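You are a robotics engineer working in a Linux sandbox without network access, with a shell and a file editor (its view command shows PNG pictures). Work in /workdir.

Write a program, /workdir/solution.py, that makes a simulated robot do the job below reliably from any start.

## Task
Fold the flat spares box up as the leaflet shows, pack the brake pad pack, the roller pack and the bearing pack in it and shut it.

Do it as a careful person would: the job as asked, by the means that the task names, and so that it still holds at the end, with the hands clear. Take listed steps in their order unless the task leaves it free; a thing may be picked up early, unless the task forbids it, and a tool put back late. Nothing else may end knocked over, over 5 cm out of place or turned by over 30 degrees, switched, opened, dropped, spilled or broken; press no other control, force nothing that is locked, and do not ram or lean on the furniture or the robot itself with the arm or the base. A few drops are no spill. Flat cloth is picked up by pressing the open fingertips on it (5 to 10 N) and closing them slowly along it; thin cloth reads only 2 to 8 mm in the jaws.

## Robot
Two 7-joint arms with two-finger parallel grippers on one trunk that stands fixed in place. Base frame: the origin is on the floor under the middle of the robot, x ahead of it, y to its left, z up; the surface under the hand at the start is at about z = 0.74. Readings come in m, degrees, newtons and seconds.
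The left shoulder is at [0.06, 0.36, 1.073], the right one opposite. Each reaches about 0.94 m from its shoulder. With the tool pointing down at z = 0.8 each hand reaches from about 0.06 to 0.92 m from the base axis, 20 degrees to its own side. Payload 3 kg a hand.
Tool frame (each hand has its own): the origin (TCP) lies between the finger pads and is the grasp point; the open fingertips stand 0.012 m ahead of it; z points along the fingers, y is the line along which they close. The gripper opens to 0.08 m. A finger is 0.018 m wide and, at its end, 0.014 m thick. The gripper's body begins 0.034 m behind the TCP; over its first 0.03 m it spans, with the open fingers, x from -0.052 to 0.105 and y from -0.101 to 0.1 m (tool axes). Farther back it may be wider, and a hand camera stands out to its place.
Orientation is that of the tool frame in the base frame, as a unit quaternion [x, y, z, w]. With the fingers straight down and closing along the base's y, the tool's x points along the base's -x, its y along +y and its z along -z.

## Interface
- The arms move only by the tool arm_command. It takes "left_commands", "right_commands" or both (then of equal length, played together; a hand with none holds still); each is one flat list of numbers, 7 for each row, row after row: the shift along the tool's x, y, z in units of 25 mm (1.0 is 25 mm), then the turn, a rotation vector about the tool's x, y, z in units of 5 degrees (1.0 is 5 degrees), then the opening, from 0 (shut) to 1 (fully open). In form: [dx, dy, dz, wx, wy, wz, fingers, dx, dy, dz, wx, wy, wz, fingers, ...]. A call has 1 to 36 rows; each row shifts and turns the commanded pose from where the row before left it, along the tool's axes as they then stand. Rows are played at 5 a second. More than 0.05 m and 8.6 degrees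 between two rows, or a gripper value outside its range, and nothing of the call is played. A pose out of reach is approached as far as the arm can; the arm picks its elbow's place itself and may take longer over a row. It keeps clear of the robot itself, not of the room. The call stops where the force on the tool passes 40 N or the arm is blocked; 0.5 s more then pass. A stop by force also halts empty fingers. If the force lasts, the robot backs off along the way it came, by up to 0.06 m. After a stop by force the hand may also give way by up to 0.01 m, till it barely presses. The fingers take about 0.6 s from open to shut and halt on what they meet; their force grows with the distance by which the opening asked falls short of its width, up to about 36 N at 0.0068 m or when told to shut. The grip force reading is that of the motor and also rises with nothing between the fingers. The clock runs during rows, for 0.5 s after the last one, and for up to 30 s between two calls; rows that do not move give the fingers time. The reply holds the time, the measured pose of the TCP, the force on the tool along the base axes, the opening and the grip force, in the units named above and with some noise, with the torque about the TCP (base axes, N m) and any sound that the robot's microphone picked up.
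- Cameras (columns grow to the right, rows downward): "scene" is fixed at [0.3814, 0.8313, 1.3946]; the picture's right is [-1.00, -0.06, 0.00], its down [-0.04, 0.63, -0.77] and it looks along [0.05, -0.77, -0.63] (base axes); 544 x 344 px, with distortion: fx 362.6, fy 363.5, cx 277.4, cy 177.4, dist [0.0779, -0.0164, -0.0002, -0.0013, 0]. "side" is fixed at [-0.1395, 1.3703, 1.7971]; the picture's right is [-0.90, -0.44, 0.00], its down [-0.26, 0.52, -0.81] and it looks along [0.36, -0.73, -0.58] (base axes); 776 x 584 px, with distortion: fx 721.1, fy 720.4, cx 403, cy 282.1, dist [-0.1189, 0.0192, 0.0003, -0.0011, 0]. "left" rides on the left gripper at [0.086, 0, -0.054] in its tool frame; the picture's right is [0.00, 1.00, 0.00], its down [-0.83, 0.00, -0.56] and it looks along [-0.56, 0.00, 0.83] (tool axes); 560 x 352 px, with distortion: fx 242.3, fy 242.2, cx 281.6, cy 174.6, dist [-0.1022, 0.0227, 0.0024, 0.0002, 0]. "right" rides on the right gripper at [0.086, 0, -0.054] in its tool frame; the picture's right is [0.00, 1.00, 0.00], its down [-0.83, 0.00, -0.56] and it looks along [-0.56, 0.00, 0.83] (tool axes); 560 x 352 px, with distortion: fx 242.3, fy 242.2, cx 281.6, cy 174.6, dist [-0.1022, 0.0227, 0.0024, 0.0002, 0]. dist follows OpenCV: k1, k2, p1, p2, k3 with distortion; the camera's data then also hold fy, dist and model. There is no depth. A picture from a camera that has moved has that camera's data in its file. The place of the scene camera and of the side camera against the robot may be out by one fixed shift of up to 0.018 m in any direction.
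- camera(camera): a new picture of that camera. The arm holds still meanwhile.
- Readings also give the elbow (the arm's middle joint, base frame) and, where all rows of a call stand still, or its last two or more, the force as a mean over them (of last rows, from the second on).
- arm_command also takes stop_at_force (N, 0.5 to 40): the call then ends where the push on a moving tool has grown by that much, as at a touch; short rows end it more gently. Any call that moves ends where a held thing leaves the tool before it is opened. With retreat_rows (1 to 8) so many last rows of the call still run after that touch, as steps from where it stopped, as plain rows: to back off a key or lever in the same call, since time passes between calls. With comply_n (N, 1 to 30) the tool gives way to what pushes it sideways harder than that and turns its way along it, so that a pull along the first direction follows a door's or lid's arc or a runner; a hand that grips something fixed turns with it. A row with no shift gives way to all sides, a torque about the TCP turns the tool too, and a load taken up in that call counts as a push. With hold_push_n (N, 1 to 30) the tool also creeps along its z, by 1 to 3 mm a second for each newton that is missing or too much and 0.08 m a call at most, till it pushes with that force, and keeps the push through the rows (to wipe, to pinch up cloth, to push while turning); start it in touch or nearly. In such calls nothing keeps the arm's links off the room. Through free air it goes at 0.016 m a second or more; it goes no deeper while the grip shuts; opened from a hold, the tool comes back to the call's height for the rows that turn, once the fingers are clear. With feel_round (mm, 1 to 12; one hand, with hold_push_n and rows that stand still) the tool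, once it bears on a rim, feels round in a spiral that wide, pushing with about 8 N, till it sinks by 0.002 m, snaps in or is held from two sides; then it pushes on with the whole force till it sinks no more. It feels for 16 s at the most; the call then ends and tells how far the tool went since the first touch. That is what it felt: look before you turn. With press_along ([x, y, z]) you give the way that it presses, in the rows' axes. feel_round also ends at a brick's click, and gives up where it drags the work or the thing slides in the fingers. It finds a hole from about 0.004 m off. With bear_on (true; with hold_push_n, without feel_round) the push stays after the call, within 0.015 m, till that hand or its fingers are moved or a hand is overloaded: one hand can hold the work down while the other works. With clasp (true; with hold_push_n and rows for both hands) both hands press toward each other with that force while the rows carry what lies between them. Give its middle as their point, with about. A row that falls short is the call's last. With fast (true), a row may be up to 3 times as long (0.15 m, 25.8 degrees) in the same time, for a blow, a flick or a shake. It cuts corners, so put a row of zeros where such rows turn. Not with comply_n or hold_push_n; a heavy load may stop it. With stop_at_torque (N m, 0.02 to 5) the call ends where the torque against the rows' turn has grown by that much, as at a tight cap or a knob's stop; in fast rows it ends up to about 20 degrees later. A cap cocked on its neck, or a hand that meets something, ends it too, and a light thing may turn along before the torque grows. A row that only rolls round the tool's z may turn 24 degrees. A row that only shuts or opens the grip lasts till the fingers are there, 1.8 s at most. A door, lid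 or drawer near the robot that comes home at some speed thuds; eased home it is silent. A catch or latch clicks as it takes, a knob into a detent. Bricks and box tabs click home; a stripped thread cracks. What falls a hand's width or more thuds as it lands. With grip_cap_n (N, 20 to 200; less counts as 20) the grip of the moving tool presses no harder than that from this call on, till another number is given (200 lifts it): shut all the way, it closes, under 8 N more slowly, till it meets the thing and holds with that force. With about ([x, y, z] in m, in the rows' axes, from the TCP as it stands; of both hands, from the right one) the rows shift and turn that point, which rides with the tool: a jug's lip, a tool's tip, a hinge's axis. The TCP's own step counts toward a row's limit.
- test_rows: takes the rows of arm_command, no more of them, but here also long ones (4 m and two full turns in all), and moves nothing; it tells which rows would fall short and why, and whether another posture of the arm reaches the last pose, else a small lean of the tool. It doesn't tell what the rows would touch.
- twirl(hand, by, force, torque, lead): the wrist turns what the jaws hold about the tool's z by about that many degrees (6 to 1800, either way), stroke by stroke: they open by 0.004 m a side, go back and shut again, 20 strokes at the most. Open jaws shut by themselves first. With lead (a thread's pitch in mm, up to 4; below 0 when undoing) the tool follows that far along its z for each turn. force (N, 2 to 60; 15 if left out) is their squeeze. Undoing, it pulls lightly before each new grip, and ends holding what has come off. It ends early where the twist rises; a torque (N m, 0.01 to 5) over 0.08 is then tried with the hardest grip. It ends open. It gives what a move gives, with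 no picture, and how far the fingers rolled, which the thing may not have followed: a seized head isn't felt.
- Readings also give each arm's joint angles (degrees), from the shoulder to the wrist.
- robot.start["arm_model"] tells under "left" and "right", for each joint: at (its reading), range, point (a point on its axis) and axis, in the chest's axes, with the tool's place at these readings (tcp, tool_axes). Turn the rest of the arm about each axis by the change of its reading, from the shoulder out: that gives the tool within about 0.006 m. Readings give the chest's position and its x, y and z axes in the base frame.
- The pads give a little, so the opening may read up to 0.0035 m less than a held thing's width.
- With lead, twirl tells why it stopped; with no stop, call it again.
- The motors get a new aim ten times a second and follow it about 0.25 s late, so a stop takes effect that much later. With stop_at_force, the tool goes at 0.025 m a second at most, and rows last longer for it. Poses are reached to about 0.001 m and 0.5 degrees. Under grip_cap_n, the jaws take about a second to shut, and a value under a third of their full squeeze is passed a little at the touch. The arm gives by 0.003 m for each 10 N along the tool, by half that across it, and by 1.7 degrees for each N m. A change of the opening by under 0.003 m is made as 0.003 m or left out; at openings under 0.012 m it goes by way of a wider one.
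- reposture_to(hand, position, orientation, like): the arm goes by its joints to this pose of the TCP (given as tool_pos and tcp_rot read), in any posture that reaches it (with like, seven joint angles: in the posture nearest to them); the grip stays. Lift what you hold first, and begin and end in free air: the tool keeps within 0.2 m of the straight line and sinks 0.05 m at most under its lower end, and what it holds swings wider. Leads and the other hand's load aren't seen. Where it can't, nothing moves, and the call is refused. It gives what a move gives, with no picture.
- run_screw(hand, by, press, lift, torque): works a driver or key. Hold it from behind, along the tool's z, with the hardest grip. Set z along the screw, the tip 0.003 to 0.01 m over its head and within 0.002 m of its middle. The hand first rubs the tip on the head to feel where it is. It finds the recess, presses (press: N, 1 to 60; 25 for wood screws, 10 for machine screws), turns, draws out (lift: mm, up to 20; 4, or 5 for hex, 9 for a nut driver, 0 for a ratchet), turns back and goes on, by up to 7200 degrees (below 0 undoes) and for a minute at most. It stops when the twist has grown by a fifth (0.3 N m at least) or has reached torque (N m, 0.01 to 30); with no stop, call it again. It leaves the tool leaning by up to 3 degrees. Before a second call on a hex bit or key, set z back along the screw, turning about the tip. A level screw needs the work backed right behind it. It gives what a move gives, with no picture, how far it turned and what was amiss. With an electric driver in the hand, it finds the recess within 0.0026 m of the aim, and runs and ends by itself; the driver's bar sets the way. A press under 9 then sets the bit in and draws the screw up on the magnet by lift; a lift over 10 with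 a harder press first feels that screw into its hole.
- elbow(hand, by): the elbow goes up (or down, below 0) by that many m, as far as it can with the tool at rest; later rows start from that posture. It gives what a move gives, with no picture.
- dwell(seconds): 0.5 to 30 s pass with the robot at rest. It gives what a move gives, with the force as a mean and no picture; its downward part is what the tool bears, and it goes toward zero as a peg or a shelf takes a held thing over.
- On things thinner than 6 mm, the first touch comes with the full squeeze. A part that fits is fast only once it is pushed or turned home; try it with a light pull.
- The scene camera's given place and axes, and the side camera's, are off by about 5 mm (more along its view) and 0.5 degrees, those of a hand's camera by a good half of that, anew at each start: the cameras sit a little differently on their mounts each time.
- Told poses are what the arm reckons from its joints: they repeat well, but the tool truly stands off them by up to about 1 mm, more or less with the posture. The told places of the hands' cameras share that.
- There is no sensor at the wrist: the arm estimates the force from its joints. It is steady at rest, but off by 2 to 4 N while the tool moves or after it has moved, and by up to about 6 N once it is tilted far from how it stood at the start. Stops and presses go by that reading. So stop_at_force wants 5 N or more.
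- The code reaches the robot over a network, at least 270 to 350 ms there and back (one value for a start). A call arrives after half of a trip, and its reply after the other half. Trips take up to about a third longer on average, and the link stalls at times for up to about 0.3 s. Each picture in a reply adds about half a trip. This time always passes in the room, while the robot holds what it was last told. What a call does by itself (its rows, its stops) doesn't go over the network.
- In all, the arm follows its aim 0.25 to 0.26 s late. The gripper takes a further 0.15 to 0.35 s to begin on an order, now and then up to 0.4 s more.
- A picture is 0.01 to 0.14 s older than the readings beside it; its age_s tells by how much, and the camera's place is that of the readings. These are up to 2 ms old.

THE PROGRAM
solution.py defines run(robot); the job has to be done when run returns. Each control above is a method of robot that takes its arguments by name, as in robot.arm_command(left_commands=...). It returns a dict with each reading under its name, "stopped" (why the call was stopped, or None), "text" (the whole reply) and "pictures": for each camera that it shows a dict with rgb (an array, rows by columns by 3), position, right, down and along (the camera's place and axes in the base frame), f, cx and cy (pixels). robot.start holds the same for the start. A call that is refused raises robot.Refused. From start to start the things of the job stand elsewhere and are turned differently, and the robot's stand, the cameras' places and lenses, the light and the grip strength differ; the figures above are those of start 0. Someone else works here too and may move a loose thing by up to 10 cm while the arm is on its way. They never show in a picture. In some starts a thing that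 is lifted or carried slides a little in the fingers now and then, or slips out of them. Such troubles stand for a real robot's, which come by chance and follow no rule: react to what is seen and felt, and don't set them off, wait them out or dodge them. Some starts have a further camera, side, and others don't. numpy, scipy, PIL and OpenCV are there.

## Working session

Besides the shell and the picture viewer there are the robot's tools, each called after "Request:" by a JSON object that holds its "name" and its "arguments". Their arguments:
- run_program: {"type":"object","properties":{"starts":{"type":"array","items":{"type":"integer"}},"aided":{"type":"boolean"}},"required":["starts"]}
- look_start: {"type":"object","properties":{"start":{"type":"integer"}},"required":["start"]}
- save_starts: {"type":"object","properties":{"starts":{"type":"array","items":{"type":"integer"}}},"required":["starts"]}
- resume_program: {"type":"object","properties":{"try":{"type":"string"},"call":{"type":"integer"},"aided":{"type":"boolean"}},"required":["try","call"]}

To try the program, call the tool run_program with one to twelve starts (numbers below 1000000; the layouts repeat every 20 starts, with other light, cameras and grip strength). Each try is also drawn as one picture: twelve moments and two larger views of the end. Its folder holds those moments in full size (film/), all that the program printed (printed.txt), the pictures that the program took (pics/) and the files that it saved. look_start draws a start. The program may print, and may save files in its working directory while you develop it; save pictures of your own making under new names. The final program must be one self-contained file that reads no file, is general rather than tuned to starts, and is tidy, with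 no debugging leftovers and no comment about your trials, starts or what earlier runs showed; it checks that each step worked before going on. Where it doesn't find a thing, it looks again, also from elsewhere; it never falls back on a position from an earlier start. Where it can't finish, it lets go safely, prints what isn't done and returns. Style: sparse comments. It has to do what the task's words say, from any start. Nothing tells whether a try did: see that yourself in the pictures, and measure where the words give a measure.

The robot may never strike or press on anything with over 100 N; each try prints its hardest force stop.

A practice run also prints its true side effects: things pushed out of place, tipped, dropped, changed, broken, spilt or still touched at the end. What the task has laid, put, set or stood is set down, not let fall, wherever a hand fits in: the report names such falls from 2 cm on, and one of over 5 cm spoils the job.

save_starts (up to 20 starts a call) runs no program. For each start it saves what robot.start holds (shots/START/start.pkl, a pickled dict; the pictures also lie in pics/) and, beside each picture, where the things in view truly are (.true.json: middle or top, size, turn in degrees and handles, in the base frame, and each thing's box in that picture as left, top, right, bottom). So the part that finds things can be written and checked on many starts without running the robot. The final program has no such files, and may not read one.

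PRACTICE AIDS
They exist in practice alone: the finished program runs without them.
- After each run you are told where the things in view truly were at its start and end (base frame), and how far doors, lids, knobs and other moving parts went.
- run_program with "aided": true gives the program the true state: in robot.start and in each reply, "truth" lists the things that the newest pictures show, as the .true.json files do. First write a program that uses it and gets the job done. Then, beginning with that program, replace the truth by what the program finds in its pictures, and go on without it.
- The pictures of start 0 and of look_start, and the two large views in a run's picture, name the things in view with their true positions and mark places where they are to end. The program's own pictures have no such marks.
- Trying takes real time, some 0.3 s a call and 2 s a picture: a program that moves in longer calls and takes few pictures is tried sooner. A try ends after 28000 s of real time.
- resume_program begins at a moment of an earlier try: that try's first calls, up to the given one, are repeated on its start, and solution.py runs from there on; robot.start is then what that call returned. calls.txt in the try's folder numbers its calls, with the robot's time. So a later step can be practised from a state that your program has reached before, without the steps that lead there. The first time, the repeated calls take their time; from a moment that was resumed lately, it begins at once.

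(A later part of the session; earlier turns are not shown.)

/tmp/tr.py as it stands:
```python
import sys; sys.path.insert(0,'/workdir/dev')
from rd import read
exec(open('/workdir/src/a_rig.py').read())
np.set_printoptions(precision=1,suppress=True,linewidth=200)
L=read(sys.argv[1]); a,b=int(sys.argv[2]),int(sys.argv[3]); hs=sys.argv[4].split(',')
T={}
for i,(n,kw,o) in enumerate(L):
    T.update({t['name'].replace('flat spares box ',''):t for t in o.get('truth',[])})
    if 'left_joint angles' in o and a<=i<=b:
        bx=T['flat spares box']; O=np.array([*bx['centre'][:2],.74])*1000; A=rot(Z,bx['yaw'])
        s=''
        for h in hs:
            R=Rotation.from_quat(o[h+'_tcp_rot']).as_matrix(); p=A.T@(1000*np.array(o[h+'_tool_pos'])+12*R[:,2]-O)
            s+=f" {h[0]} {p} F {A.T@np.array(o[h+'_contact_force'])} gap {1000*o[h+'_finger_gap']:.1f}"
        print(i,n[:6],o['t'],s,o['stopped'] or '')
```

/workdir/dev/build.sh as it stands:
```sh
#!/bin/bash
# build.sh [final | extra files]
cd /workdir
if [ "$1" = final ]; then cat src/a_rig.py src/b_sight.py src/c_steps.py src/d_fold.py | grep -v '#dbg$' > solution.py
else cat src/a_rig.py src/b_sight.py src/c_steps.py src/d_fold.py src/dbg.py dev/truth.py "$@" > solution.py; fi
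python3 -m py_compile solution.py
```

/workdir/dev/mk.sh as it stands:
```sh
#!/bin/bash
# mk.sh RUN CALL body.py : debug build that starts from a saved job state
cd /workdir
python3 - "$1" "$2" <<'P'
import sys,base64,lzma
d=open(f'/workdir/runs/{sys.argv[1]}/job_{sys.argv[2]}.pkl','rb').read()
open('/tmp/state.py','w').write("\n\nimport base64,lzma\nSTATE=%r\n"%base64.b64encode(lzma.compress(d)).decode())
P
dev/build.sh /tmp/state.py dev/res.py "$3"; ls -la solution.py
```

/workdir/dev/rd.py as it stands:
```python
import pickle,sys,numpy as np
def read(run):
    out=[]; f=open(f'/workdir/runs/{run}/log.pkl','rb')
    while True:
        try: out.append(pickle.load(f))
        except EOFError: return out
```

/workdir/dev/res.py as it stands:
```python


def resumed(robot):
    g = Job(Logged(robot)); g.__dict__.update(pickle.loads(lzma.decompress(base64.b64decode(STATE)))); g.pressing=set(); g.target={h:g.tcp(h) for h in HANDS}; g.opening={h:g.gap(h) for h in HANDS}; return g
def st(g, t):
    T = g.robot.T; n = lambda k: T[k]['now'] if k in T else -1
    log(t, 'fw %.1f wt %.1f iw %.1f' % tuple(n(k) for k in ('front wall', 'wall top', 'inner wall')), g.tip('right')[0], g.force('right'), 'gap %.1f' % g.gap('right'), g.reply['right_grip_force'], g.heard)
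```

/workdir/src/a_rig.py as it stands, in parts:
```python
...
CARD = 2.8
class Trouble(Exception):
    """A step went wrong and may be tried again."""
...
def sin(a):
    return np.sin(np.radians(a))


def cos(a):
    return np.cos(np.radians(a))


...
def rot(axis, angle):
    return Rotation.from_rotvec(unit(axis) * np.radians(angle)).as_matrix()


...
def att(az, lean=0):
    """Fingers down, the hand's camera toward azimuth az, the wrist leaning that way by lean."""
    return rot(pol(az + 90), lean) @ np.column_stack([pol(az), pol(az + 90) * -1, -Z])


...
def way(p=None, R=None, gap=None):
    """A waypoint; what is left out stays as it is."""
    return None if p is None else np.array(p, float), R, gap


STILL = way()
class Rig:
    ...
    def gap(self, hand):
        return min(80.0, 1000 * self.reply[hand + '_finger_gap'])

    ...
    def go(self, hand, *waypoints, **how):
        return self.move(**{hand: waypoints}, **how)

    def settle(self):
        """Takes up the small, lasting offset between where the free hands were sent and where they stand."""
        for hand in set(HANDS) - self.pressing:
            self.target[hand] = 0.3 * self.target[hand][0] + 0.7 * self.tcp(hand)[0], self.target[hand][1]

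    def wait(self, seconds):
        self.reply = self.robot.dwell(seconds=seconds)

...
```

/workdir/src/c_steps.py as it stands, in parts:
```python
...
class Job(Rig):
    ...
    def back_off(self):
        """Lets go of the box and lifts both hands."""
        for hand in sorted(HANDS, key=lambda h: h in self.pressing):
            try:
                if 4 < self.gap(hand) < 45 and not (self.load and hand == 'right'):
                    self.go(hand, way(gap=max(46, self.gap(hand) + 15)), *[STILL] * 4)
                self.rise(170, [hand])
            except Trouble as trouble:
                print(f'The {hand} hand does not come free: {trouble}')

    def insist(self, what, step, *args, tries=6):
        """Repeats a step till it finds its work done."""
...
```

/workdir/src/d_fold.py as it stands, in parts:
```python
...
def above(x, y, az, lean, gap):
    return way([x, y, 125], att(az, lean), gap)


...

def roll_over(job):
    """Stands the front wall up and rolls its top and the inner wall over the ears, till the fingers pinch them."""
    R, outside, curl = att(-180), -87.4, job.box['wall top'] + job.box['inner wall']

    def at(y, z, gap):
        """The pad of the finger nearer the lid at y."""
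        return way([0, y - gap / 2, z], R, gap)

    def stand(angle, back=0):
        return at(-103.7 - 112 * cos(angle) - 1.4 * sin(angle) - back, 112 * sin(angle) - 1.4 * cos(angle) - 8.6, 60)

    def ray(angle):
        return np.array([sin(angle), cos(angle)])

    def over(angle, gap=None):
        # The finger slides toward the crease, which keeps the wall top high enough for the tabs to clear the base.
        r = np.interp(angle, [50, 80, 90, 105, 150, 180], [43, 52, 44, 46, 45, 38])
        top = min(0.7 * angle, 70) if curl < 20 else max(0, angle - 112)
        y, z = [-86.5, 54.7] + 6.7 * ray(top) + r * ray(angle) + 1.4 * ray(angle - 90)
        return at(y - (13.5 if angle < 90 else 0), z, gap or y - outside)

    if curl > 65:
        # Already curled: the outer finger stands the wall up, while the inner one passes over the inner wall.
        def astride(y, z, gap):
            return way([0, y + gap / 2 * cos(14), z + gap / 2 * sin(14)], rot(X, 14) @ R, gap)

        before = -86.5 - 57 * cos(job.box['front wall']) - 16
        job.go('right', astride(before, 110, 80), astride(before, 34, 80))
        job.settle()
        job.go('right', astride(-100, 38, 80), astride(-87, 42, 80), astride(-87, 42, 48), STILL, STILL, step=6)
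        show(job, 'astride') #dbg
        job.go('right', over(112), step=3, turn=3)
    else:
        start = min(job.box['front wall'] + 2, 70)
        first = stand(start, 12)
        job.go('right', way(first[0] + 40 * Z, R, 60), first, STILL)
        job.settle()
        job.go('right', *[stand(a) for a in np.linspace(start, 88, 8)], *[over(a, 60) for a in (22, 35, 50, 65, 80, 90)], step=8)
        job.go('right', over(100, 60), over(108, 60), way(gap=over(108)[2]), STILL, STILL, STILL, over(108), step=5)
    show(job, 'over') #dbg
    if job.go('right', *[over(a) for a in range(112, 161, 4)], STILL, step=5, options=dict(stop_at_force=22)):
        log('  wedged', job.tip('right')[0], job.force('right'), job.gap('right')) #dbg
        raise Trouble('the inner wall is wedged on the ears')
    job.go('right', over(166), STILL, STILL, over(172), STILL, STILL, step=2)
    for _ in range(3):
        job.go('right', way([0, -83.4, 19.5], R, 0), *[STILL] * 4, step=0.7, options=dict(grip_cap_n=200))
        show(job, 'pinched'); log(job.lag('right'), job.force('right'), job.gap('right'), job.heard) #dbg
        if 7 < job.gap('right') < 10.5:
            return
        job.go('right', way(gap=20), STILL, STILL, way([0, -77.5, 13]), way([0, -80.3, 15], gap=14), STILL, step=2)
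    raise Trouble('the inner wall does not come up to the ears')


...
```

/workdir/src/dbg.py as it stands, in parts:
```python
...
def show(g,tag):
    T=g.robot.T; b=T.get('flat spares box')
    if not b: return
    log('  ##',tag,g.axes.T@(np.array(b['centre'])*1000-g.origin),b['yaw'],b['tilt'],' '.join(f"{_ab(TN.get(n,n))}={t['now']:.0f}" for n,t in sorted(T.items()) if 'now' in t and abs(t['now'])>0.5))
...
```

View /workdir/runs/083_start19/film.png

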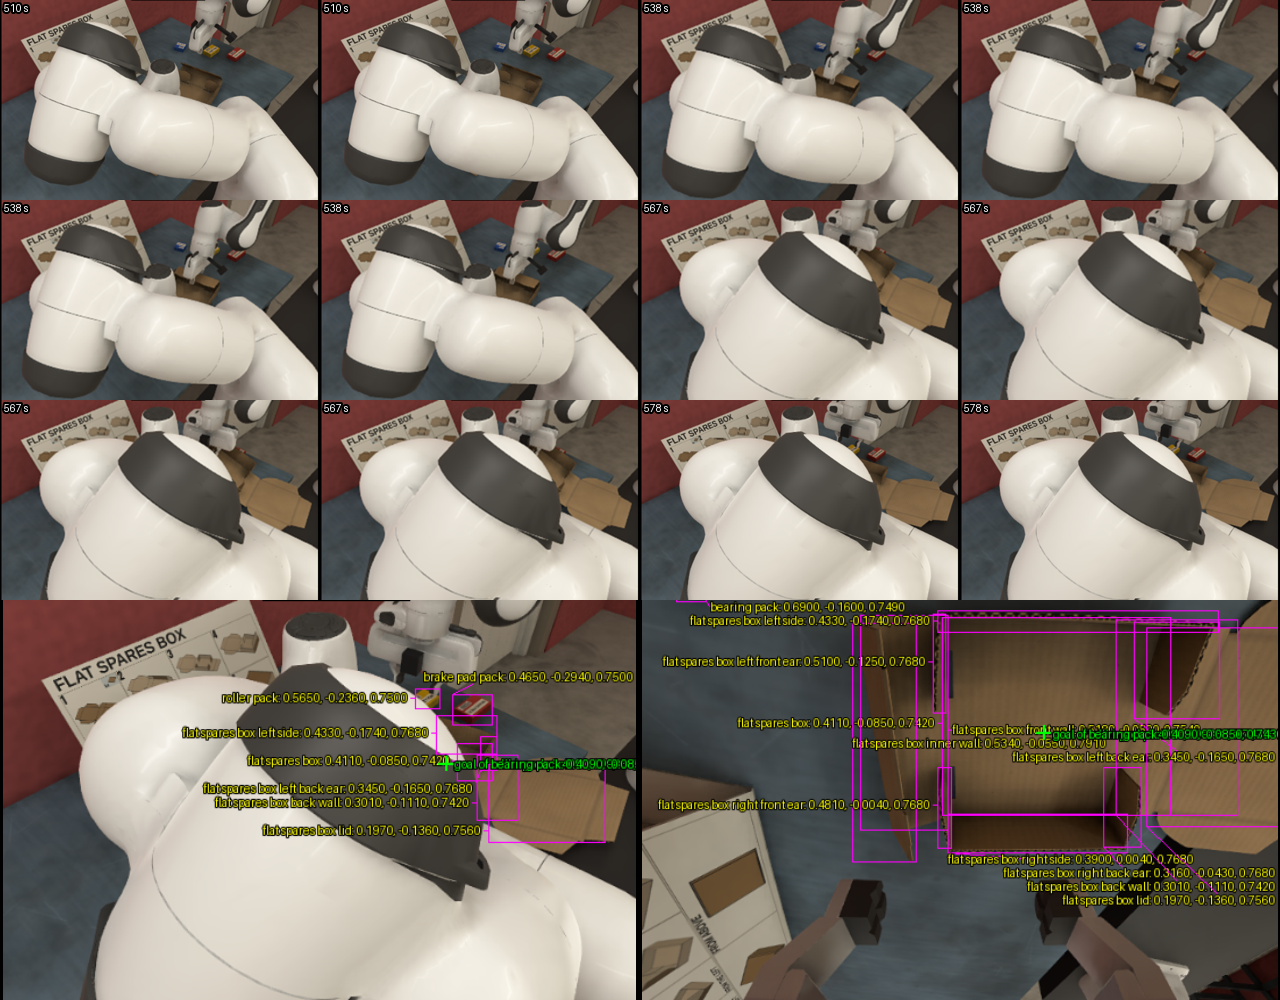

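```bash
cd /workdir && python3 - <<'E'
p='src/d_fold.py'; s=open(p).read()
a=s.index("def roll_over(job):"); b=s.index("    show(job, 'over') #dbg")
s=s[:a]+'''def roll_over(job):
    """Stands the front wall up and rolls its top and the inner wall over the ears, till the fingers pinch them."""
    R, outside, front = att(-180), -87.4, job.box['front wall']
    curl = job.box['wall top'] + job.box['inner wall']
    reach, wide = (43, 60) if curl < 20 else (34, 50)

    def at(y, z, gap):
        """The pad of the finger nearer the lid at y."""
        return way([0, y - gap / 2, z], R, gap)

    def astride(y, z, gap, tilt=40):
        """The pad of the outer finger at y and z, the other one higher."""
        return way([0, y + gap / 2 * cos(tilt), z + gap / 2 * sin(tilt)], rot(X, tilt) @ R, gap)

    def spot(wall, top, inner, r):
        """A point on the outside of the inner wall, for the three panels' angles from upright."""
        return [-86.5, CARD / 2] + sum(length * np.array([sin(a), cos(a)]) for length, a in (
            (53.3, wall), (6.7, top), (r, inner), (CARD / 2, inner - 90)))

    def stand(angle, back=0):
        (y, z), (end, _) = [spot(angle - 90, angle - 90, angle - 90 + curl, r) for r in (reach, 52)]
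        return at(min(y, end) - 17.2 - back, z - 2, wide)

    def over(angle, gap=None):
        # At the end the finger slides toward the crease, which keeps the tabs high enough to clear the base.
        if curl < 20:
            y, z = spot(0, min(0.7 * angle, 70), angle, np.interp(angle, [50, 80, 90, 105, 150, 180], [43, 52, 44, 46, 45, 38]))
        else:
            y, z = spot(0, max(0, angle - 112), angle, np.interp(angle, [80, 90, 115, 150, 180], [42, 34, 36, 45, 38]))
        return at(y - (13.5 if angle < 90 else 0), z, gap or y - outside)

    if curl > 65:
        # The outer finger stands the wall up, and the other one comes down on the curled part from above.
        before = -100 - 62 * cos(front)
        arc = [astride(outside - 48 * cos(a), max(26, 48 * sin(a)), 80) for a in np.linspace(front - 10, 90, 8)]
        job.go('right', astride(before, 110, 80), astride(before, max(26, 48 * sin(front - 10)), 80), STILL)
        job.settle()
        job.go('right', *arc, step=6)
        show(job, 'stood') #dbg
        job.go('right', way(gap=62), STILL, astride(outside, 48, 62), way(gap=48), STILL, astride(outside, 48, 48), step=4)
        show(job, 'astride') #dbg
        job.go('right', astride(outside, 48, 40, 20), over(112), step=3, turn=4)
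    else:
        start = min(front + 2, 70)
        first = stand(start, 12)
        job.go('right', way(first[0] + 40 * Z, R, wide), first, STILL)
        job.settle()
        job.go('right', *[stand(a) for a in np.linspace(start, 88, 8)],
               *[over(a, wide) for a in (22, 35, 50, 65, 80, 90) if a > curl + 10], step=8)
        show(job, 'stood') #dbg
        job.go('right', over(100, wide), over(108, wide), way(gap=over(108)[2]), STILL, STILL, STILL, over(108), step=5)
'''+s[b:]
open(p,'w').write(s)
p='src/c_steps.py'; s=open(p).read()
s=s.replace("""                if 4 < self.gap(hand) < 45 and not (self.load and hand == 'right'):
                    self.go(hand, way(gap=max(46, self.gap(hand) + 15)), *[STILL] * 4)
""","""                if 4 < self.gap(hand) < 75 and hand not in self.pressing and not (self.load and hand == 'right'):
                    self.go(hand, way(gap=np.clip(self.gap(hand) + 24, 46, 80)), *[STILL] * 4)
""")
open(p,'w').write(s)
E
cat > /tmp/b.py <<'E'

def run(robot):
    g=resumed(robot)
    try: g.insist('lock',lock_front,tries=2)
    except Unfinished: pass
E
dev/mk.sh 081_start19 221 /tmp/b.py
```

```text
-rw-r--r-- 1 agent agent 159489 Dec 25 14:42 solution.py
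```

Request:
{"name": "resume_program", "arguments": {"try": "081_start19", "call": 246, "aided": true}}

```text
start 19: the program ran to its end; ended at 618 s after 45 calls; force stops 0; side effects: none; picture: runs/084_start19/film.png
truly, at the start (base frame, m): flat spares box middle [0.398, 0.117, 0.741], turned -20.0 degrees; brake pad pack middle [0.326, -0.133, 0.75], turned 146.0 degrees; flat spares box inside top [0.399, 0.119, 0.743], turned -20.0 degrees; roller pack middle [0.535, -0.196, 0.75], turned 93.0 degrees; bearing pack middle [0.61, 0.044, 0.749], turned 178.0 degrees; flat spares box right lid wing middle [0.576, 0.291, 0.741], turned to 0.0 degrees (shut 90.0, open 0.0); flat spares box lid middle [0.474, 0.325, 0.741], turned to 0.0 degrees (shut 90.0, open 0.0); flat spares box right back ear middle [0.548, 0.182, 0.741], turned to 0.0 degrees (shut 90.0, open 0.0); leaflet middle [0.779, 0.248, 0.873], turned -90.0 degrees; flat spares box back wall middle [0.437, 0.224, 0.741], turned to -0.0 degrees (shut 90.0, open 0.0); flat spares box lid flap middle [0.51, 0.422, 0.741], turned to 0.0 degrees (shut 90.0, open 0.0); flat spares box left lid wing middle [0.374, 0.365, 0.741], turned to 0.0 degrees (shut 90.0, open 0.0); flat spares box right side middle [0.509, 0.077, 0.741], turned to 0.0 degrees (shut 90.0, open 0.0); flat spares box left back ear middle [0.326, 0.264, 0.741], turned to 0.0 degrees (shut 90.0, open 0.0); flat spares box left side middle [0.287, 0.158, 0.741], turned to 0.0 degrees (shut 90.0, open 0.0); flat spares box right front ear middle [0.47, -0.029, 0.741], turned to -0.0 degrees (shut 90.0, open 0.0)
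truly, at the end (base frame, m): flat spares box middle [0.447, 0.079, 0.742], turned 14.0 degrees; brake pad pack middle [0.465, -0.294, 0.75], turned 90.0 degrees; flat spares box inside top [0.446, 0.08, 0.743], turned 14.0 degrees; roller pack middle [0.565, -0.236, 0.75], turned 90.0 degrees; bearing pack middle [0.69, -0.16, 0.749], turned -160.0 degrees; flat spares box wall top middle [0.467, -0.002, 0.795], turned to 86.3 degrees (shut 90.0, open 0.0); flat spares box front wall middle [0.467, -0.006, 0.768], turned to 89.5 degrees (shut 90.0, open 0.0); flat spares box inner wall middle [0.466, 0.001, 0.769], turned to 92.9 degrees (shut 90.0, open 0.0); flat spares box left front ear middle [0.406, -0.017, 0.768], turned to 89.6 degrees (shut 90.0, open 0.0); flat spares box back wall middle [0.42, 0.189, 0.742], turned to -0.1 degrees (shut 90.0, open 0.0); flat spares box lid middle [0.394, 0.294, 0.741], turned to 0.0 degrees (shut 90.0, open 0.0); flat spares box right front ear middle [0.527, 0.012, 0.768], turned to 89.6 degrees (shut 90.0, open 0.0); flat spares box left back ear middle [0.367, 0.144, 0.768], turned to 92.0 degrees (shut 90.0, open 0.0); flat spares box right back ear middle [0.488, 0.173, 0.768], turned to 92.4 degrees (shut 90.0, open 0.0); flat spares box left lid wing middle [0.289, 0.272, 0.742], turned to 0.4 degrees (shut 90.0, open 0.0); flat spares box right lid wing middle [0.498, 0.322, 0.742], turned to 0.4 degrees (shut 90.0, open 0.0)
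truly, parts that move: flat spares box right lid wing turns from 90 (shut) to 0 (open) degrees: 0 at the start, 0 to 0.4 on the way, 0.4 at the end; flat spares box lid turns from 90 (shut) to 0 (open) degrees: 0 at the start, 0 to 0.2 on the way, 0 at the end; flat spares box right back ear turns from 90 (shut) to 0 (open) degrees: 0 at the start, 0 to 92.5 on the way, 92.4 at the end; flat spares box back wall turns from 90 (shut) to 0 (open) degrees: -0 at the start, -0.2 to 0.3 on the way, -0.1 at the end; flat spares box lid flap turns from 90 (shut) to 0 (open) degrees: 0 at the start, 0 to 0.3 on the way, 0.3 at the end; flat spares box left lid wing turns from 90 (shut) to 0 (open) degrees: 0 at the start, 0 to 0.4 on the way, 0.4 at the end; flat spares box right side turns from 90 (shut) to 0 (open) degrees: 0 at the start, 0 to 89.2 on the way, 89.2 at the end; flat spares box left back ear turns from 90 (shut) to 0 (open) degrees: 0 at the start, 0 to 92 on the way, 92 at the end
Not done yet: lock (the inner wall is wedged on the ears).
```

```bash
cd /workdir; cat runs/084_start19/trace.txt | cut -c1-200;  python3 /tmp/tr.py 084_start19 8 26 right | cut -c1-200
```

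```text
== lock c0 t512 51 16
UNSURE [446.9  71.1   0.   13.7  -1.   83.1  84.   91.   97.   81.1  82.   51.1   1.4  76.1   0.1   0.    0.6   0.3   0.1] 99.5 168.0 [0.6 0.9 0.3 0.2]
find_box 0.9257713 13.651830007223822 [448  72   0]
LOOK c3 t516 [445.9  77.1  13.5] 133/157 err [-0.   0.9  0.1] fw 45-0 wt 4+2 iw 81-5
  press left [-0.8 -0.   6.8] [-1.6  3.5 21.8] -0.6000000000000001
  ## stood [-0.1 -1.1  2. ] 13.0 0 fw=90 iw=81 nbe=92 nfe=90 ns=85 fbe=92 ffe=90 fs=85 wt=4
  ## astride [ 0.1 -0.2  2. ] 14.0 0 fw=90 iw=81 nbe=92 nfe=90 ns=85 fbe=92 ffe=90 fs=85 wt=4
  ## over [ 0.1 -0.2  2. ] 14.0 0 fw=90 iw=103 nbe=92 nfe=90 ns=84 fbe=92 ffe=91 fs=85 wt=10
  wedged [  1.3 -73.1  32.8] [ 2.6 -1.5  1.2] 25.6
>> Not done yet: lock (the inner wall is wedged on the ears).
LOOK c19 t557 [445.9  79.5  13.6] 128/161 err [0.2 0.4 0. ] fw 51+0 wt 4+1 iw 81-5
  press left [ 0.1 -0.5  7.1] [-2.2  1.8 21.9] -0.4
  ## stood [-0.  -0.5  2. ] 14.0 0 fw=90 iw=81 nbe=92 nfe=90 ns=86 fbe=92 ffe=90 fs=86 wt=4
  ## astride [0.2 0.5 2. ] 14.0 0 fw=90 iw=81 nbe=92 nfe=90 ns=86 fbe=92 ffe=90 fs=86 wt=4
  ## over [0.2 0.5 1. ] 14.0 0 fw=90 iw=103 nbe=92 nfe=90 ns=85 fbe=92 ffe=90 fs=85 wt=10
  restart stopped in row 14 (right hand): the held thing left the tool
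  ## pinched [ 1.  -0.7  2. ] 14.0 0 fw=90 iw=122 nbe=92 nfe=90 ns=87 fbe=92 ffe=90 fs=87 wt=58
[-0.1 -0.6 -0.2] [5.  1.6 1.6] 8.6 
  tabs 1.2 [  0.2 -84.7  10.2] [-8.4 -0.6 32.5] 13.100000000000001 2.1 click, click
  ##  [ 1.  -0.7  1. ] 14.0 0 fw=90 iw=97 nbe=92 nfe=90 ns=89 fbe=92 ffe=90 fs=87 wt=83
LOOK c45 t616 [446.9  78.7  13.8] 130/157 err [0.1 0.  0.1] ffe 90-7 nfe 90-7 fw 90-0 wt 86+3 iw 93-1
8 arm_co 533.0  r [   0.6 -112.7   52.7] F [1.  0.4 0.3] gap 80.0 
9 arm_co 537.1  r [  0.5 -56.4  74. ] F [ 0.4 -3.2 -0.5] gap 80.0 
10 arm_co 540.7  r [ -0.6 -69.3  64.2] F [ 0.9 -2.7  0.5] gap 48.5 
11 arm_co 543.5  r [ -1.2 -70.3  49.1] F [-0.9 -2.4  0.9] gap 35.0 
12 arm_co 546.6  r [  0.1 -74.3  33.1] F [1.9 0.3 1.3] gap 26.6 stopped in row 12 (right hand): the force on the tool changed by as much as was asked; the commanded pose now lies on the row's line, as
13 arm_co 547.8  r [  0.2 -74.9  32.8] F [ 2.6 -1.5  1.2] gap 25.6 
14 arm_co 550.0  r [  0.3 -74.6  32.9] F [-0.8  1.9  0.8] gap 49.8 
15 arm_co 551.8  r [  0.2 -74.3 169.9] F [ 1.4  0.4 -1.8] gap 49.6 
16 arm_co 553.7  r [  0.7 -73.8 169.5] F [ 1.2 -0.5 -0.6] gap 49.6 
17 arm_co 557.1  r [  -1.8 -151.2  129.9] F [1.4 0.6 0.5] gap 49.6 
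20 arm_co 560.9  r [  -2.1 -151.1  130. ] F [0.3 0.1 0.8] gap 49.6 
21 arm_co 562.5  r [  -1.9 -151.4  130. ] F [ 1.7  0.6 -0.3] gap 49.6 
22 arm_co 564.9  r [  -2.  -151.3  130. ] F [ 1.9  0.6 -0.4] gap 49.6 
23 arm_co 566.3  r [  -2.1 -151.4  130.1] F [ 1.9  0.7 -0.5] gap 49.6 
24 arm_co 570.4  r [  -0.7 -108.    57.1] F [1.6 0.5 0.6] gap 79.4 
25 arm_co 573.2  r [ -0.7 -56.6  73.9] F [ 2.2 -3.3 -0.3] gap 79.6 
26 arm_co 576.8  r [ -0.9 -69.8  63.1] F [ 1.2 -0.8  0.6] gap 48.1 
```

```bash
cd /workdir && sed -i 's/options=dict(stop_at_force=22)/options=dict(stop_at_force=32)/' src/d_fold.py && cat > /tmp/b.py <<'E'

def run(robot):
    g=resumed(robot); go=g.go; n=[0]
    def hook(hand,*w,**k):
        if k.get('options',{}).get('stop_at_force') and n[0]<2:
            n[0]+=1
            if n[0]==2: go(hand,*w[:6],STILL,step=5)
            g.wait(1); show(g,'abort'); raise Trouble('test')
        return go(hand,*w,**k)
    g.go=hook
    try: g.insist('lock',lock_front,tries=4)
    except Unfinished: pass
E
dev/mk.sh 081_start19 221 /tmp/b.py
```

```text
-rw-r--r-- 1 agent agent 159776 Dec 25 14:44 solution.py
```

Request:
{"name": "resume_program", "arguments": {"try": "081_start19", "call": 221, "aided": true}}

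```text
start 19: the program crashed; ended at 451 s after 0 calls; force stops 0; side effects: none; picture: runs/085_start19/film.png
truly, at the start (base frame, m): flat spares box middle [0.398, 0.117, 0.741], turned -20.0 degrees; brake pad pack middle [0.326, -0.133, 0.75], turned 146.0 degrees; flat spares box inside top [0.399, 0.119, 0.743], turned -20.0 degrees; roller pack middle [0.535, -0.196, 0.75], turned 93.0 degrees; bearing pack middle [0.61, 0.044, 0.749], turned 178.0 degrees; flat spares box right lid wing middle [0.576, 0.291, 0.741], turned to 0.0 degrees (shut 90.0, open 0.0); flat spares box lid middle [0.474, 0.325, 0.741], turned to 0.0 degrees (shut 90.0, open 0.0); flat spares box right back ear middle [0.548, 0.182, 0.741], turned to 0.0 degrees (shut 90.0, open 0.0); leaflet middle [0.779, 0.248, 0.873], turned -90.0 degrees; flat spares box back wall middle [0.437, 0.224, 0.741], turned to -0.0 degrees (shut 90.0, open 0.0); flat spares box lid flap middle [0.51, 0.422, 0.741], turned to 0.0 degrees (shut 90.0, open 0.0); flat spares box left lid wing middle [0.374, 0.365, 0.741], turned to 0.0 degrees (shut 90.0, open 0.0); flat spares box right side middle [0.509, 0.077, 0.741], turned to 0.0 degrees (shut 90.0, open 0.0); flat spares box left back ear middle [0.326, 0.264, 0.741], turned to 0.0 degrees (shut 90.0, open 0.0); flat spares box left side middle [0.287, 0.158, 0.741], turned to 0.0 degrees (shut 90.0, open 0.0); flat spares box right front ear middle [0.47, -0.029, 0.741], turned to -0.0 degrees (shut 90.0, open 0.0)
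truly, at the end (base frame, m): flat spares box middle [0.451, 0.052, 0.742], turned 13.0 degrees; brake pad pack middle [0.465, -0.294, 0.75], turned 90.0 degrees; flat spares box inside top [0.451, 0.053, 0.743], turned 13.0 degrees; roller pack middle [0.565, -0.236, 0.75], turned 90.0 degrees; bearing pack middle [0.69, -0.16, 0.749], turned -160.0 degrees; flat spares box inner wall middle [0.486, -0.094, 0.799], turned to 1.1 degrees (shut 90.0, open 0.0); flat spares box wall top middle [0.481, -0.074, 0.779], turned to 1.0 degrees (shut 90.0, open 0.0); flat spares box back wall middle [0.425, 0.162, 0.742], turned to -0.3 degrees (shut 90.0, open 0.0); flat spares box lid middle [0.4, 0.267, 0.741], turned to 0.2 degrees (shut 90.0, open 0.0); flat spares box front wall middle [0.476, -0.052, 0.759], turned to 41.7 degrees (shut 90.0, open 0.0); flat spares box right back ear middle [0.496, 0.146, 0.771], turned to 92.8 degrees (shut 90.0, open 0.0); flat spares box left back ear middle [0.369, 0.117, 0.771], turned to 92.3 degrees (shut 90.0, open 0.0); flat spares box right front ear middle [0.536, -0.019, 0.771], turned to 80.0 degrees (shut 90.0, open 0.0); flat spares box left front ear middle [0.408, -0.049, 0.771], turned to 80.9 degrees (shut 90.0, open 0.0); flat spares box right lid wing middle [0.504, 0.295, 0.742], turned to 0.3 degrees (shut 90.0, open 0.0); flat spares box left lid wing middle [0.295, 0.246, 0.742], turned to 0.3 degrees (shut 90.0, open 0.0)
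truly, parts that move: flat spares box right lid wing turns from 90 (shut) to 0 (open) degrees: 0 at the start, 0 to 0.3 on the way, 0.3 at the end; flat spares box lid turns from 90 (shut) to 0 (open) degrees: 0 at the start, -0.1 to 3.8 on the way, 0.2 at the end; flat spares box right back ear turns from 90 (shut) to 0 (open) degrees: 0 at the start, -61 to 157.6 on the way, 92.8 at the end; flat spares box back wall turns from 90 (shut) to 0 (open) degrees: -0 at the start, -0.3 to 6.6 on the way, -0.3 at the end; flat spares box lid flap turns from 90 (shut) to 0 (open) degrees: 0 at the start, 0 to 0.3 on the way, 0.2 at the end; flat spares box left lid wing turns from 90 (shut) to 0 (open) degrees: 0 at the start, 0 to 0.3 on the way, 0.3 at the end; flat spares box right side turns from 90 (shut) to 0 (open) degrees: 0 at the start, 0 to 156.1 on the way, 85.9 at the end; flat spares box left back ear turns from 90 (shut) to 0 (open) degrees: 0 at the start, -69.5 to 156.4 on the way, 92.3 at the end
Traceback (most recent call last):
  File "solution.py", line 1595, in run
    try: g.insist('lock',lock_front,tries=4)
         ~~~~~~~~^^^^^^^^^^^^^^^^^^^^^^^^^^^
  File "solution.py", line 1553, in _dinsist
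    pickle.dump({k:v for k,v in g.__dict__.items() if k not in('robot','reply')},open(f'job_{g.robot.n}.pkl','wb'))
    ~~~~~~~~~~~^^^^^^^^^^^^^^^^^^^^^^^^^^^^^^^^^^^^^^^^^^^^^^^^^^^^^^^^^^^^^^^^^^^^^^^^^^^^^^^^^^^^^^^^^^^^^^^^^^^^
AttributeError: Can't get local object 'run.<locals>.hook'
```

```bash
cd /workdir; cat runs/085_start19/trace.txt | cut -c1-200
```

```text
== lock c0 t451 50 31
```

```bash
cd /workdir && sed -i 's/    g=resumed(robot); go=g.go; n=\[0\]/    g=resumed(robot); go0=Job.go; go=lambda *a,**k: go0(g,*a,**k); n=[0]/; s/    def hook(hand/    def hook(self,hand/; s/    g.go=hook/    Job.go=hook/' /tmp/b.py && dev/mk.sh 081_start19 221 /tmp/b.py
```

```text
-rw-r--r-- 1 agent agent 159819 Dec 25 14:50 solution.py
```

Request:
{"name": "resume_program", "arguments": {"try": "081_start19", "call": 221, "aided": true}}

```text
start 19: the program ran to its end; ended at 603 s after 72 calls; force stops 0; side effects: none; picture: runs/086_start19/film.png
truly, at the start (base frame, m): flat spares box middle [0.398, 0.117, 0.741], turned -20.0 degrees; brake pad pack middle [0.326, -0.133, 0.75], turned 146.0 degrees; flat spares box inside top [0.399, 0.119, 0.743], turned -20.0 degrees; roller pack middle [0.535, -0.196, 0.75], turned 93.0 degrees; bearing pack middle [0.61, 0.044, 0.749], turned 178.0 degrees; flat spares box right lid wing middle [0.576, 0.291, 0.741], turned to 0.0 degrees (shut 90.0, open 0.0); flat spares box lid middle [0.474, 0.325, 0.741], turned to 0.0 degrees (shut 90.0, open 0.0); flat spares box right back ear middle [0.548, 0.182, 0.741], turned to 0.0 degrees (shut 90.0, open 0.0); leaflet middle [0.779, 0.248, 0.873], turned -90.0 degrees; flat spares box back wall middle [0.437, 0.224, 0.741], turned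 to -0.0 degrees (shut 90.0, open 0.0); flat spares box lid flap middle [0.51, 0.422, 0.741], turned to 0.0 degrees (shut 90.0, open 0.0); flat spares box left lid wing middle [0.374, 0.365, 0.741], turned to 0.0 degrees (shut 90.0, open 0.0); flat spares box right side middle [0.509, 0.077, 0.741], turned to 0.0 degrees (shut 90.0, open 0.0); flat spares box left back ear middle [0.326, 0.264, 0.741], turned to 0.0 degrees (shut 90.0, open 0.0); flat spares box left side middle [0.287, 0.158, 0.741], turned to 0.0 degrees (shut 90.0, open 0.0); flat spares box right front ear middle [0.47, -0.029, 0.741], turned to -0.0 degrees (shut 90.0, open 0.0)
truly, at the end (base frame, m): flat spares box middle [0.453, 0.05, 0.742], turned 13.0 degrees; brake pad pack middle [0.465, -0.294, 0.75], turned 90.0 degrees; flat spares box inside top [0.453, 0.052, 0.743], turned 13.0 degrees; roller pack middle [0.565, -0.236, 0.75], turned 90.0 degrees; bearing pack middle [0.69, -0.16, 0.749], turned -160.0 degrees; flat spares box wall top middle [0.472, -0.031, 0.794], turned to 92.2 degrees (shut 90.0, open 0.0); flat spares box front wall middle [0.473, -0.034, 0.768], turned to 89.5 degrees (shut 90.0, open 0.0); flat spares box inner wall middle [0.471, -0.027, 0.768], turned to 87.0 degrees (shut 90.0, open 0.0); flat spares box lid middle [0.402, 0.266, 0.741], turned to 0.0 degrees (shut 90.0, open 0.0); flat spares box left front ear middle [0.412, -0.045, 0.768], turned to 89.6 degrees (shut 90.0, open 0.0); flat spares box right front ear middle [0.533, -0.016, 0.768], turned to 89.6 degrees (shut 90.0, open 0.0); flat spares box back wall middle [0.427, 0.16, 0.742], turned to -0.0 degrees (shut 90.0, open 0.0); flat spares box left back ear middle [0.373, 0.116, 0.768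], turned to 92.2 degrees (shut 90.0, open 0.0); flat spares box right back ear middle [0.495, 0.144, 0.768], turned to 92.6 degrees (shut 90.0, open 0.0); flat spares box left lid wing middle [0.296, 0.244, 0.742], turned to 0.4 degrees (shut 90.0, open 0.0); flat spares box right lid wing middle [0.506, 0.294, 0.742], turned to 0.3 degrees (shut 90.0, open 0.0)
truly, parts that move: flat spares box right lid wing turns from 90 (shut) to 0 (open) degrees: 0 at the start, 0 to 0.3 on the way, 0.3 at the end; flat spares box lid turns from 90 (shut) to 0 (open) degrees: 0 at the start, 0 to 0.5 on the way, 0 at the end; flat spares box right back ear turns from 90 (shut) to 0 (open) degrees: 0 at the start, 0 to 92.8 on the way, 92.6 at the end; flat spares box back wall turns from 90 (shut) to 0 (open) degrees: -0 at the start, -0.3 to 0.3 on the way, -0 at the end; flat spares box lid flap turns from 90 (shut) to 0 (open) degrees: 0 at the start, 0 to 0.2 on the way, 0.2 at the end; flat spares box left lid wing turns from 90 (shut) to 0 (open) degrees: 0 at the start, 0 to 0.4 on the way, 0.4 at the end; flat spares box right side turns from 90 (shut) to 0 (open) degrees: 0 at the start, 0 to 89.7 on the way, 89.7 at the end; flat spares box left back ear turns from 90 (shut) to 0 (open) degrees: 0 at the start, 0 to 92.3 on the way, 92.2 at the end
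Not done yet: lock (test).
Not done yet: lock (test).
```

```bash
cd /workdir; cat runs/086_start19/trace.txt | cut -c1-200
```

```text
== lock c0 t451 50 31
LOOK c3 t452 [451.4  51.8  13.4] 153/180 err [-0.   0.5  0.1] fs 0+83 ns 0+86 fw 42+1 wt 1-1 iw 1-1
  press left [-0.2 -0.9  8. ] [-2.2  2.4 23.9] 0.0
  ## stood [-0.3  0.2  1. ] 13.0 0 fw=91 iw=33 nbe=92 nfe=100 fbe=93 ffe=99 fs=83 wt=55
  ## over [-0.3  0.2  1. ] 13.0 0 fw=91 iw=58 nbe=92 nfe=94 ns=84 fbe=93 ffe=95 fs=84 wt=51
  ## abort [-0.3  0.2  1. ] 13.0 0 fw=91 iw=58 nbe=92 nfe=94 ns=84 fbe=93 ffe=95 fs=84 wt=51
>> Not done yet: lock (test).
LOOK c18 t487 [451.7  51.5  13.4] 170/208 err [0.5 0.  0.1] fw 51+3 wt 27+4 iw 31-11
  press left [-0.8 -0.7  7.1] [-1.7  2.  21. ] -0.8
  ## stood [-0.8 -0.4  1. ] 13.0 0 fw=90 iw=45 nbe=92 nfe=92 ns=84 fbe=93 ffe=92 fs=84 wt=42
  ## over [-0.8 -0.4  1. ] 13.0 0 fw=90 iw=55 nbe=92 nfe=93 ns=84 fbe=93 ffe=94 fs=85 wt=50
  ## abort [-0.8 -0.4  1. ] 13.0 0 fw=91 iw=78 nbe=92 nfe=94 ns=86 fbe=93 ffe=94 fs=86 wt=52
>> Not done yet: lock (test).
LOOK c33 t522 [451.8  51.6  13.4] 152/183 err [ 0.7 -0.   0. ] nfe 84-4 fw 51+2 wt 28-24 iw 42+25
  press left [-0.   0.4  8.2] [-1.  3. 24.] 0.39999999999999997
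  ## stood [-0.7  0.6  2. ] 13.0 0 fw=90 iw=42 nbe=92 nfe=90 ns=86 fbe=93 ffe=90 fs=86 wt=28
  ## astride [0.3 0.4 2. ] 13.0 0 fw=89 iw=42 nbe=92 nfe=90 ns=86 fbe=93 ffe=90 fs=86 wt=28
  ## over [0.3 0.4 1. ] 13.0 0 fw=90 iw=65 nbe=92 nfe=92 ns=85 fbe=93 ffe=92 fs=85 wt=46
  restart stopped in row 1 (right hand): the held thing left the tool;
  restart stopped in row 14 (right hand): the held thing left the tool
  restart stopped in row 4 (right hand): the held thing left the tool;
  restart stopped in row 7 (right hand): the held thing left the tool;
  ## pinched [ 1.  -0.8  1. ] 13.0 0 fw=90 iw=122 nbe=92 nfe=90 ns=88 fbe=93 ffe=90 fs=87 wt=58
[ 1.  -0.8  0.6] [ 3.  -1.8  0.7] 8.6 
  tabs 1.2 [  1.  -85.1  11.5] [-7.7  0.2 31.9] 13.100000000000001 2.0 
  ##  [ 1.  -0.8  2. ] 13.0 0 fw=90 iw=109 nbe=92 nfe=90 ns=88 fbe=93 ffe=90 fs=87 wt=70
  tabs 2.2 [  1.  -85.3   9.1] [-7.9 -0.7 32.5] 12.9 1.1 click, click
  ##  [ 0.8 -1.8  1. ] 13.0 0 fw=90 iw=88 nbe=92 nfe=90 ns=88 fbe=93 ffe=90 fs=87 wt=93
LOOK c72 t602 [453.2  50.2  13.4] 127/158 err [0.2 0.  0. ] ffe 90-7 nfe 90-7 fw 90-0 wt 92-3 iw 87+4
```

```bash
cd /workdir && echo 11; sed -n '/== slide/,/== fold up the far/p' runs/081_start11/trace.txt | cut -c1-180; grep -A5 "tabs 1.2" runs/081_start11/trace.txt | cut -c1-160; echo 12; sed -n '/== slide/,/== fold up the far/p' runs/081_start12/trace.txt | cut -c1-180; echo 14; sed -n '/== fold in the back/,/== fold in the front/p' runs/081_start14/trace.txt | cut -c1-180; echo 0; sed -n '/== pack the bearing/,/== shut/p' runs/081_start0/trace.txt | cut -c1-180
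```

```text
11
== slide the blank within reach of both hands c42 t74 57 46
LOOK c45 t78 [537.3 150.7 -27.8] 182/184 err [-0.8  0.8 -0. ] 
  press left [-0.3 -0.6  5.3] [-4.1  0.  12. ] 0.9
  press right [-0.8  0.2  4.4] [ 1.6 -2.1  9. ] -1.4
UNSURE [511.9  42.5  -0.   18.1   0.3  -0.4  -0.3   0.2   0.4  -0.1  -0.    1.   -0.1  -0.1   0.8   0.7  -0.   -0.3   0.2] 46.0 235.0 [0.7 0.8 0.3 0.2]
find_box 0.9599861 9.11685626520449 [524  64   0]
LOOK c56 t101 [524.1  66.1   9. ] 223/225 err [-0.1  0.5 -0.1] 
>> Not done yet: slide the blank within reach of both hands.
LOOK c59 t105 [523.8  65.8   9. ] 176/184 err [-0.4  0.3  0. ] 
  press left [-0.3 -0.4  4.3] [-1.   3.  11.1] 0.8
  press right [-0.3  1.3  5.5] [-0.4 -2.3 12.2] 0.7
LOOK c70 t123 [524.4  53.6  17.6] 228/236 err [-0.4  0.3 -0.1] 
== fold up the far side wall c72 t131 54 35
  tabs 1.2 [  0.6 -83.8   9.7] [-10.2   0.1  31.8] 13.0 0.6 click, click
  ##  [0.6 0.4 2. ] 18.0 0 bw=-1 fw=90 iw=90 nbe=92 nfe=90 ns=89 lid=1 fbe=93 ffe=90 fs=87 wt=90
>> Not done yet: lock the inner wall (stopped in row 2 (left hand): the force on the tool passed its limit at 40 N (the readings are from after the stop); the c
LOOK c239 t514 [530.3  56.1  18. ] 128/157 err [-0.1  0.1 -0. ] ffe 90-7 nfe 90-7 fw 90-0 wt 91-2 iw 88+3
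== fold up the back wall c239 t514 50 32
LOOK c243 t520 [530.1  56.7  18. ] 137/155 err [-0.2  0.6 -0. ] b 0-0 ffe 90-7 nfe 90-7 bw -0-0
12
== slide the blank within reach of both hands c57 t99 60 38
LOOK c60 t103 [413.6 204.2  11.2] 182/184 err [-0.7  0.   0.1] 
  press left [-0.2  0.7  3.5] [-1.5  3.2 11.7] -0.9
  press right [-0.9  0.1  4.2] [-1.2 -3.6 12.7] 1.7
  restart stopped in row 6 (left hand): the force on the tool passed i
LOOK c71 t123 [416.   51.8   9.3] 176/215 err [-0.4 -3.4  0.1] 
>> Not done yet: slide the blank within reach of both hands.
LOOK c74 t125 [416.   55.2   9.4] 178/186 err [-0.5 -0.1  0.2] 
  press left [0.7 0.  3.4] [-0.8  2.9 10. ] -0.49999999999999994
  press right [-0.7  0.1  4. ] [-1.5 -1.4 13.3] 2.1999999999999997
LOOK c84 t141 [412.   34.3   9.2] 198/207 err [-0.8 -0.2  0.2] 
== fold up the far side wall c86 t149 54 37
14
== fold in the back ears c118 t229 57 43
LOOK c123 t235 [467.3  68.   15.7] 195/210 err [-0.4  0.5 -0. ] fbe -34-2 nbe -38-2
  press right [ 1.1 -1.5  9.2] [-6.3 -2.5 25.2] 2.4
  restart stopped in row 13 (right hand): the force on the tool passed
  ## pinched [16.7 -9.8  2. ] 13.0 0 fw=-1 iw=1 nbe=171 nfe=-38 ns=81 f=1 fbe=-34 ffe=-35 fs=92
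>> Not done yet: fold in the back ears (stopped in row 15 (left hand): the force on the tool passed its limit at 48 N (the readings are from after the stop); the commanded pose is 
LOOK c142 t279 [481.2  56.9  12.6] 146/202 err [-1.8  0.6  0.3] fbe -15-6 nbe 101-10
  press right [-0.3  0.6  8.8] [-7.2 -1.  26.6] 2.2
  ## pinched [ 1.5 -1.2  2. ] 12.0 0 nbe=101 nfe=-38 ns=83 f=1 fbe=156 ffe=-35 fs=92
LOOK c155 t312 [481.9  56.6  12.5] 184/206 err [-0.4  0.2 -0. ] fbe 92+1 nbe 101+0
== fold in the front ears c155 t312 58 37
0
== pack the bearing pack c381 t834 -74 31
  pack bearing pack [ 608.3 -338.5    9.5] 134 [48. 48. 19.] 0.88 -136.0 0
  pack bearing pack [ 609.3 -339.     9.5] 134 [48. 48. 19.] 0.91 -136.0 0
  load 47.300000000000004 [-0.5  0.6 -2.8]
  load 47.300000000000004 [-0.6  0.8 -2.3]
  load 47.300000000000004 [-0.9  0.8 -3.1]
  put [473.6  57.6  13.3] [-1.3  0.3 -0.3]
>> Not done yet: pack the bearing pack (the bearing pack is nowhere in sight).
== shut the lid c412 t895 -75 42
```

```bash
cd /workdir && sed -n '/== fold up the near side/,/== fold in the back/p' runs/081_start14/trace.txt | cut -c1-180; python3 /tmp/tr.py 081_start14 108 139 left,right | cut -c1-230
```

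```text
== fold up the near side wall c87 t164 52 32
LOOK c91 t168 [463.7  68.1  15.5] 182/188 err [-0.2  0.4 -0. ] ns 0+1 nbe 0+2 nfe 0+1
  press left [-0.2 -0.3  8.8] [-4.8  8.9 21.5] -0.8
  lift right lev 0.2 z 0.4 edge -3.0 give 4.6 push 8.4
  top r -2.6 [-17.3  -1.3   7.1]
LOOK c110 t203 [468.7  68.3  15.6] 68/68 err [ 0.   0.6 -0.1] ns 10+0
  bend [-5.5  1.1  6.6] [-17.3  -5.1  20.6]
  ## top [-0.  -1.4  1. ] 16.0 0 nbe=-35 nfe=-35 ns=150 f=1 fbe=-34 ffe=-35 fs=92
LOOK c117 t226 [467.2  67.9  15.7] 193/206 err [-0.6  0.4  0. ] ns 94-1 nbe -38-1 nfe -38+0
== fold in the back ears c118 t229 57 43
108 arm_co 201.3  l [37.5  9.9  5.1] F [ 6.8  2.8 16.6] gap 60.2 r [-170.3  -11.6    7.4] F [-0.2  1.4  1.1] gap 0.0 
109 arm_co 202.7  l [37.4  9.9  5.1] F [ 6.8  3.6 16.2] gap 60.2 r [-170.5  -12.    95.5] F [0.1 0.8 0.2] gap 0.0 
111 arm_co 205.1  l [37.1  9.8  5.1] F [ 5.8  2.1 16.8] gap 60.2 r [-168.3  -12.8    7.5] F [-0.2  0.7  0.9] gap 0.0 
112 arm_co 212.3  l [37.4 10.8  5.1] F [ 6.9  2.3 16. ] gap 60.2 r [-65.9 -14.4  22.3] F [-17.4  -5.   20.6] gap 0.0 
113 dwell 221.2  l [37.4 10.8  5.1] F [ 6.6  2.6 16.3] gap 60.2 r [-63.1 -14.5  17.4] F [-7.5 -0.3  7.9] gap 0.0 
114 arm_co 223.9  l [37.3 10.7  5.1] F [ 5.7  3.1 17.3] gap 60.2 r [-126.3  -15.    97.6] F [-0.   1.4  0.7] gap 0.0 
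115 arm_co 225.7  l [ 38.4  10.6 125.6] F [-0.3  0.8 -1. ] gap 60.2 r [-125.2  -15.3   97.4] F [0.3 1.3 0.6] gap 0.0 
118 arm_co 229.0  l [ 38.1  10.5 125.5] F [-0.9  0.6 -1.5] gap 60.2 r [ -62.3 -148.5  130.5] F [-1.4  2.   1.9] gap 0.0 
119 arm_co 232.2  l [ -0.1 151.4 130. ] F [-1.5  1.5 -1. ] gap 48.3 r [  -1.9 -177.6  124.8] F [0.1 0.1 0.7] gap 76.4 
120 repost 233.8  l [  0.2 151.5 130.2] F [-1.9  0.7 -1.4] gap 48.3 r [  -2.1 -177.6  124.9] F [0.7 0.3 1.3] gap 76.4 
121 repost 235.3  l [  0.1 151.5 130.3] F [ 0.3  0.5 -0.7] gap 48.3 r [  -1.5 -176.5  124.8] F [-1.6  0.3  1.9] gap 76.4 
124 arm_co 238.7  l [  0.2 151.9 130.2] F [-1.3 -0.1 -1.1] gap 48.3 r [  -0.1 -177.2   14.9] F [-1.2  2.5  2.4] gap 76.4 
125 arm_co 241.1  l [  0.1 151.5 130.2] F [-1.3 -0.4 -1.6] gap 48.3 r [  -0.2 -178.4    4.5] F [-2.9 -1.3 11.8] gap 76.6 
126 arm_co 242.5  l [ -0.  151.6 130.3] F [-1.3 -0.3 -1.5] gap 48.3 r [  -0.2 -178.4    4.4] F [-4.9 -1.9 19.7] gap 76.6 
127 arm_co 243.7  l [ -0.1 151.6 130.4] F [-1.4 -0.4 -1.5] gap 48.3 r [  -0.2 -178.4    4.3] F [-6.3 -2.5 25.2] gap 76.6 
128 arm_co 245.9  l [-144.7  115.8   37.7] F [ 0.5  1.  -0.1] gap 0.0 r [  -0.2 -178.4    4.3] F [-6.1 -1.8 24.9] gap 76.6 
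129 arm_co 249.1  l [-112.   127.8   38.2] F [-0.7 -0.1 -0.9] gap 46.7 r [  -5.1 -171.     4.8] F [-0.8  1.6  0.4] gap 76.4 stopped in row 13 (right hand): the force on the tool passed its limit at 40 N (the readings are from afte
130 arm_co 250.5  l [-113.7  128.6   38.6] F [-1.5  0.3 -0.6] gap 46.7 r [  -6.8 -170.6    4.2] F [-1.7 -3.9 24.7] gap 76.4 
131 arm_co 254.3  l [-101.2   58.1   38.2] F [ 0.3 -0.7 -0.6] gap 20.1 r [  -6.  -170.8    4.5] F [ 0.1 -4.8 24.5] gap 76.4 
132 dwell 261.2  l [-101.3   58.2   38.2] F [ 0.1 -0.3 -0.5] gap 20.1 r [  -6.  -170.8    4.5] F [ 0.1 -4.8 24.5] gap 76.4 
133 arm_co 264.8  l [-111.9  108.1   98.2] F [-1.6  1.6 -1. ] gap 48.1 r [  -6.  -170.7    4.5] F [ 0.1 -4.8 24.6] gap 76.4 
134 arm_co 267.4  l [123.2 136.4  43. ] F [ 4.   6.8 10.9] gap 0.0 r [  -6.1 -170.7    4.5] F [ 0.4 -4.9 24.1] gap 76.4 
135 arm_co 271.0  l [ 80.4 138.7  45.3] F [-0.2  0.9  0.8] gap 45.2 r [  -0.2 -166.1    4.5] F [-1.   0.8  1.7] gap 76.4 stopped in row 15 (left hand): the force on the tool passed its limit at 48 N (the readings are from after th
136 arm_co 272.4  l [ 78.3 138.5  45.7] F [ 0.3  3.1 -0.8] gap 45.2 r [  -0.1 -165.8    4.1] F [ -3.4 -12.3  28.7] gap 76.4 
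137 arm_co 274.2  l [ 77.6 137.5 169.6] F [-0.6  0.2 -2. ] gap 20.3 r [   0.1 -165.9    4.4] F [ -2.3 -11.3  28.6] gap 76.4 
138 arm_co 276.2  l [ 78.7 137.4 169.5] F [-0.6  0.  -1. ] gap 20.3 r [   0.6 -167.4  169.1] F [0.1 0.5 2.3] gap 76.4 
139 arm_co 277.9  l [-23.3 165.8 130.6] F [-0.6  0.4 -1. ] gap 48.3 r [  -1.4 -162.8  124.1] F [-1.4  2.   1.4] gap 76.4 
```

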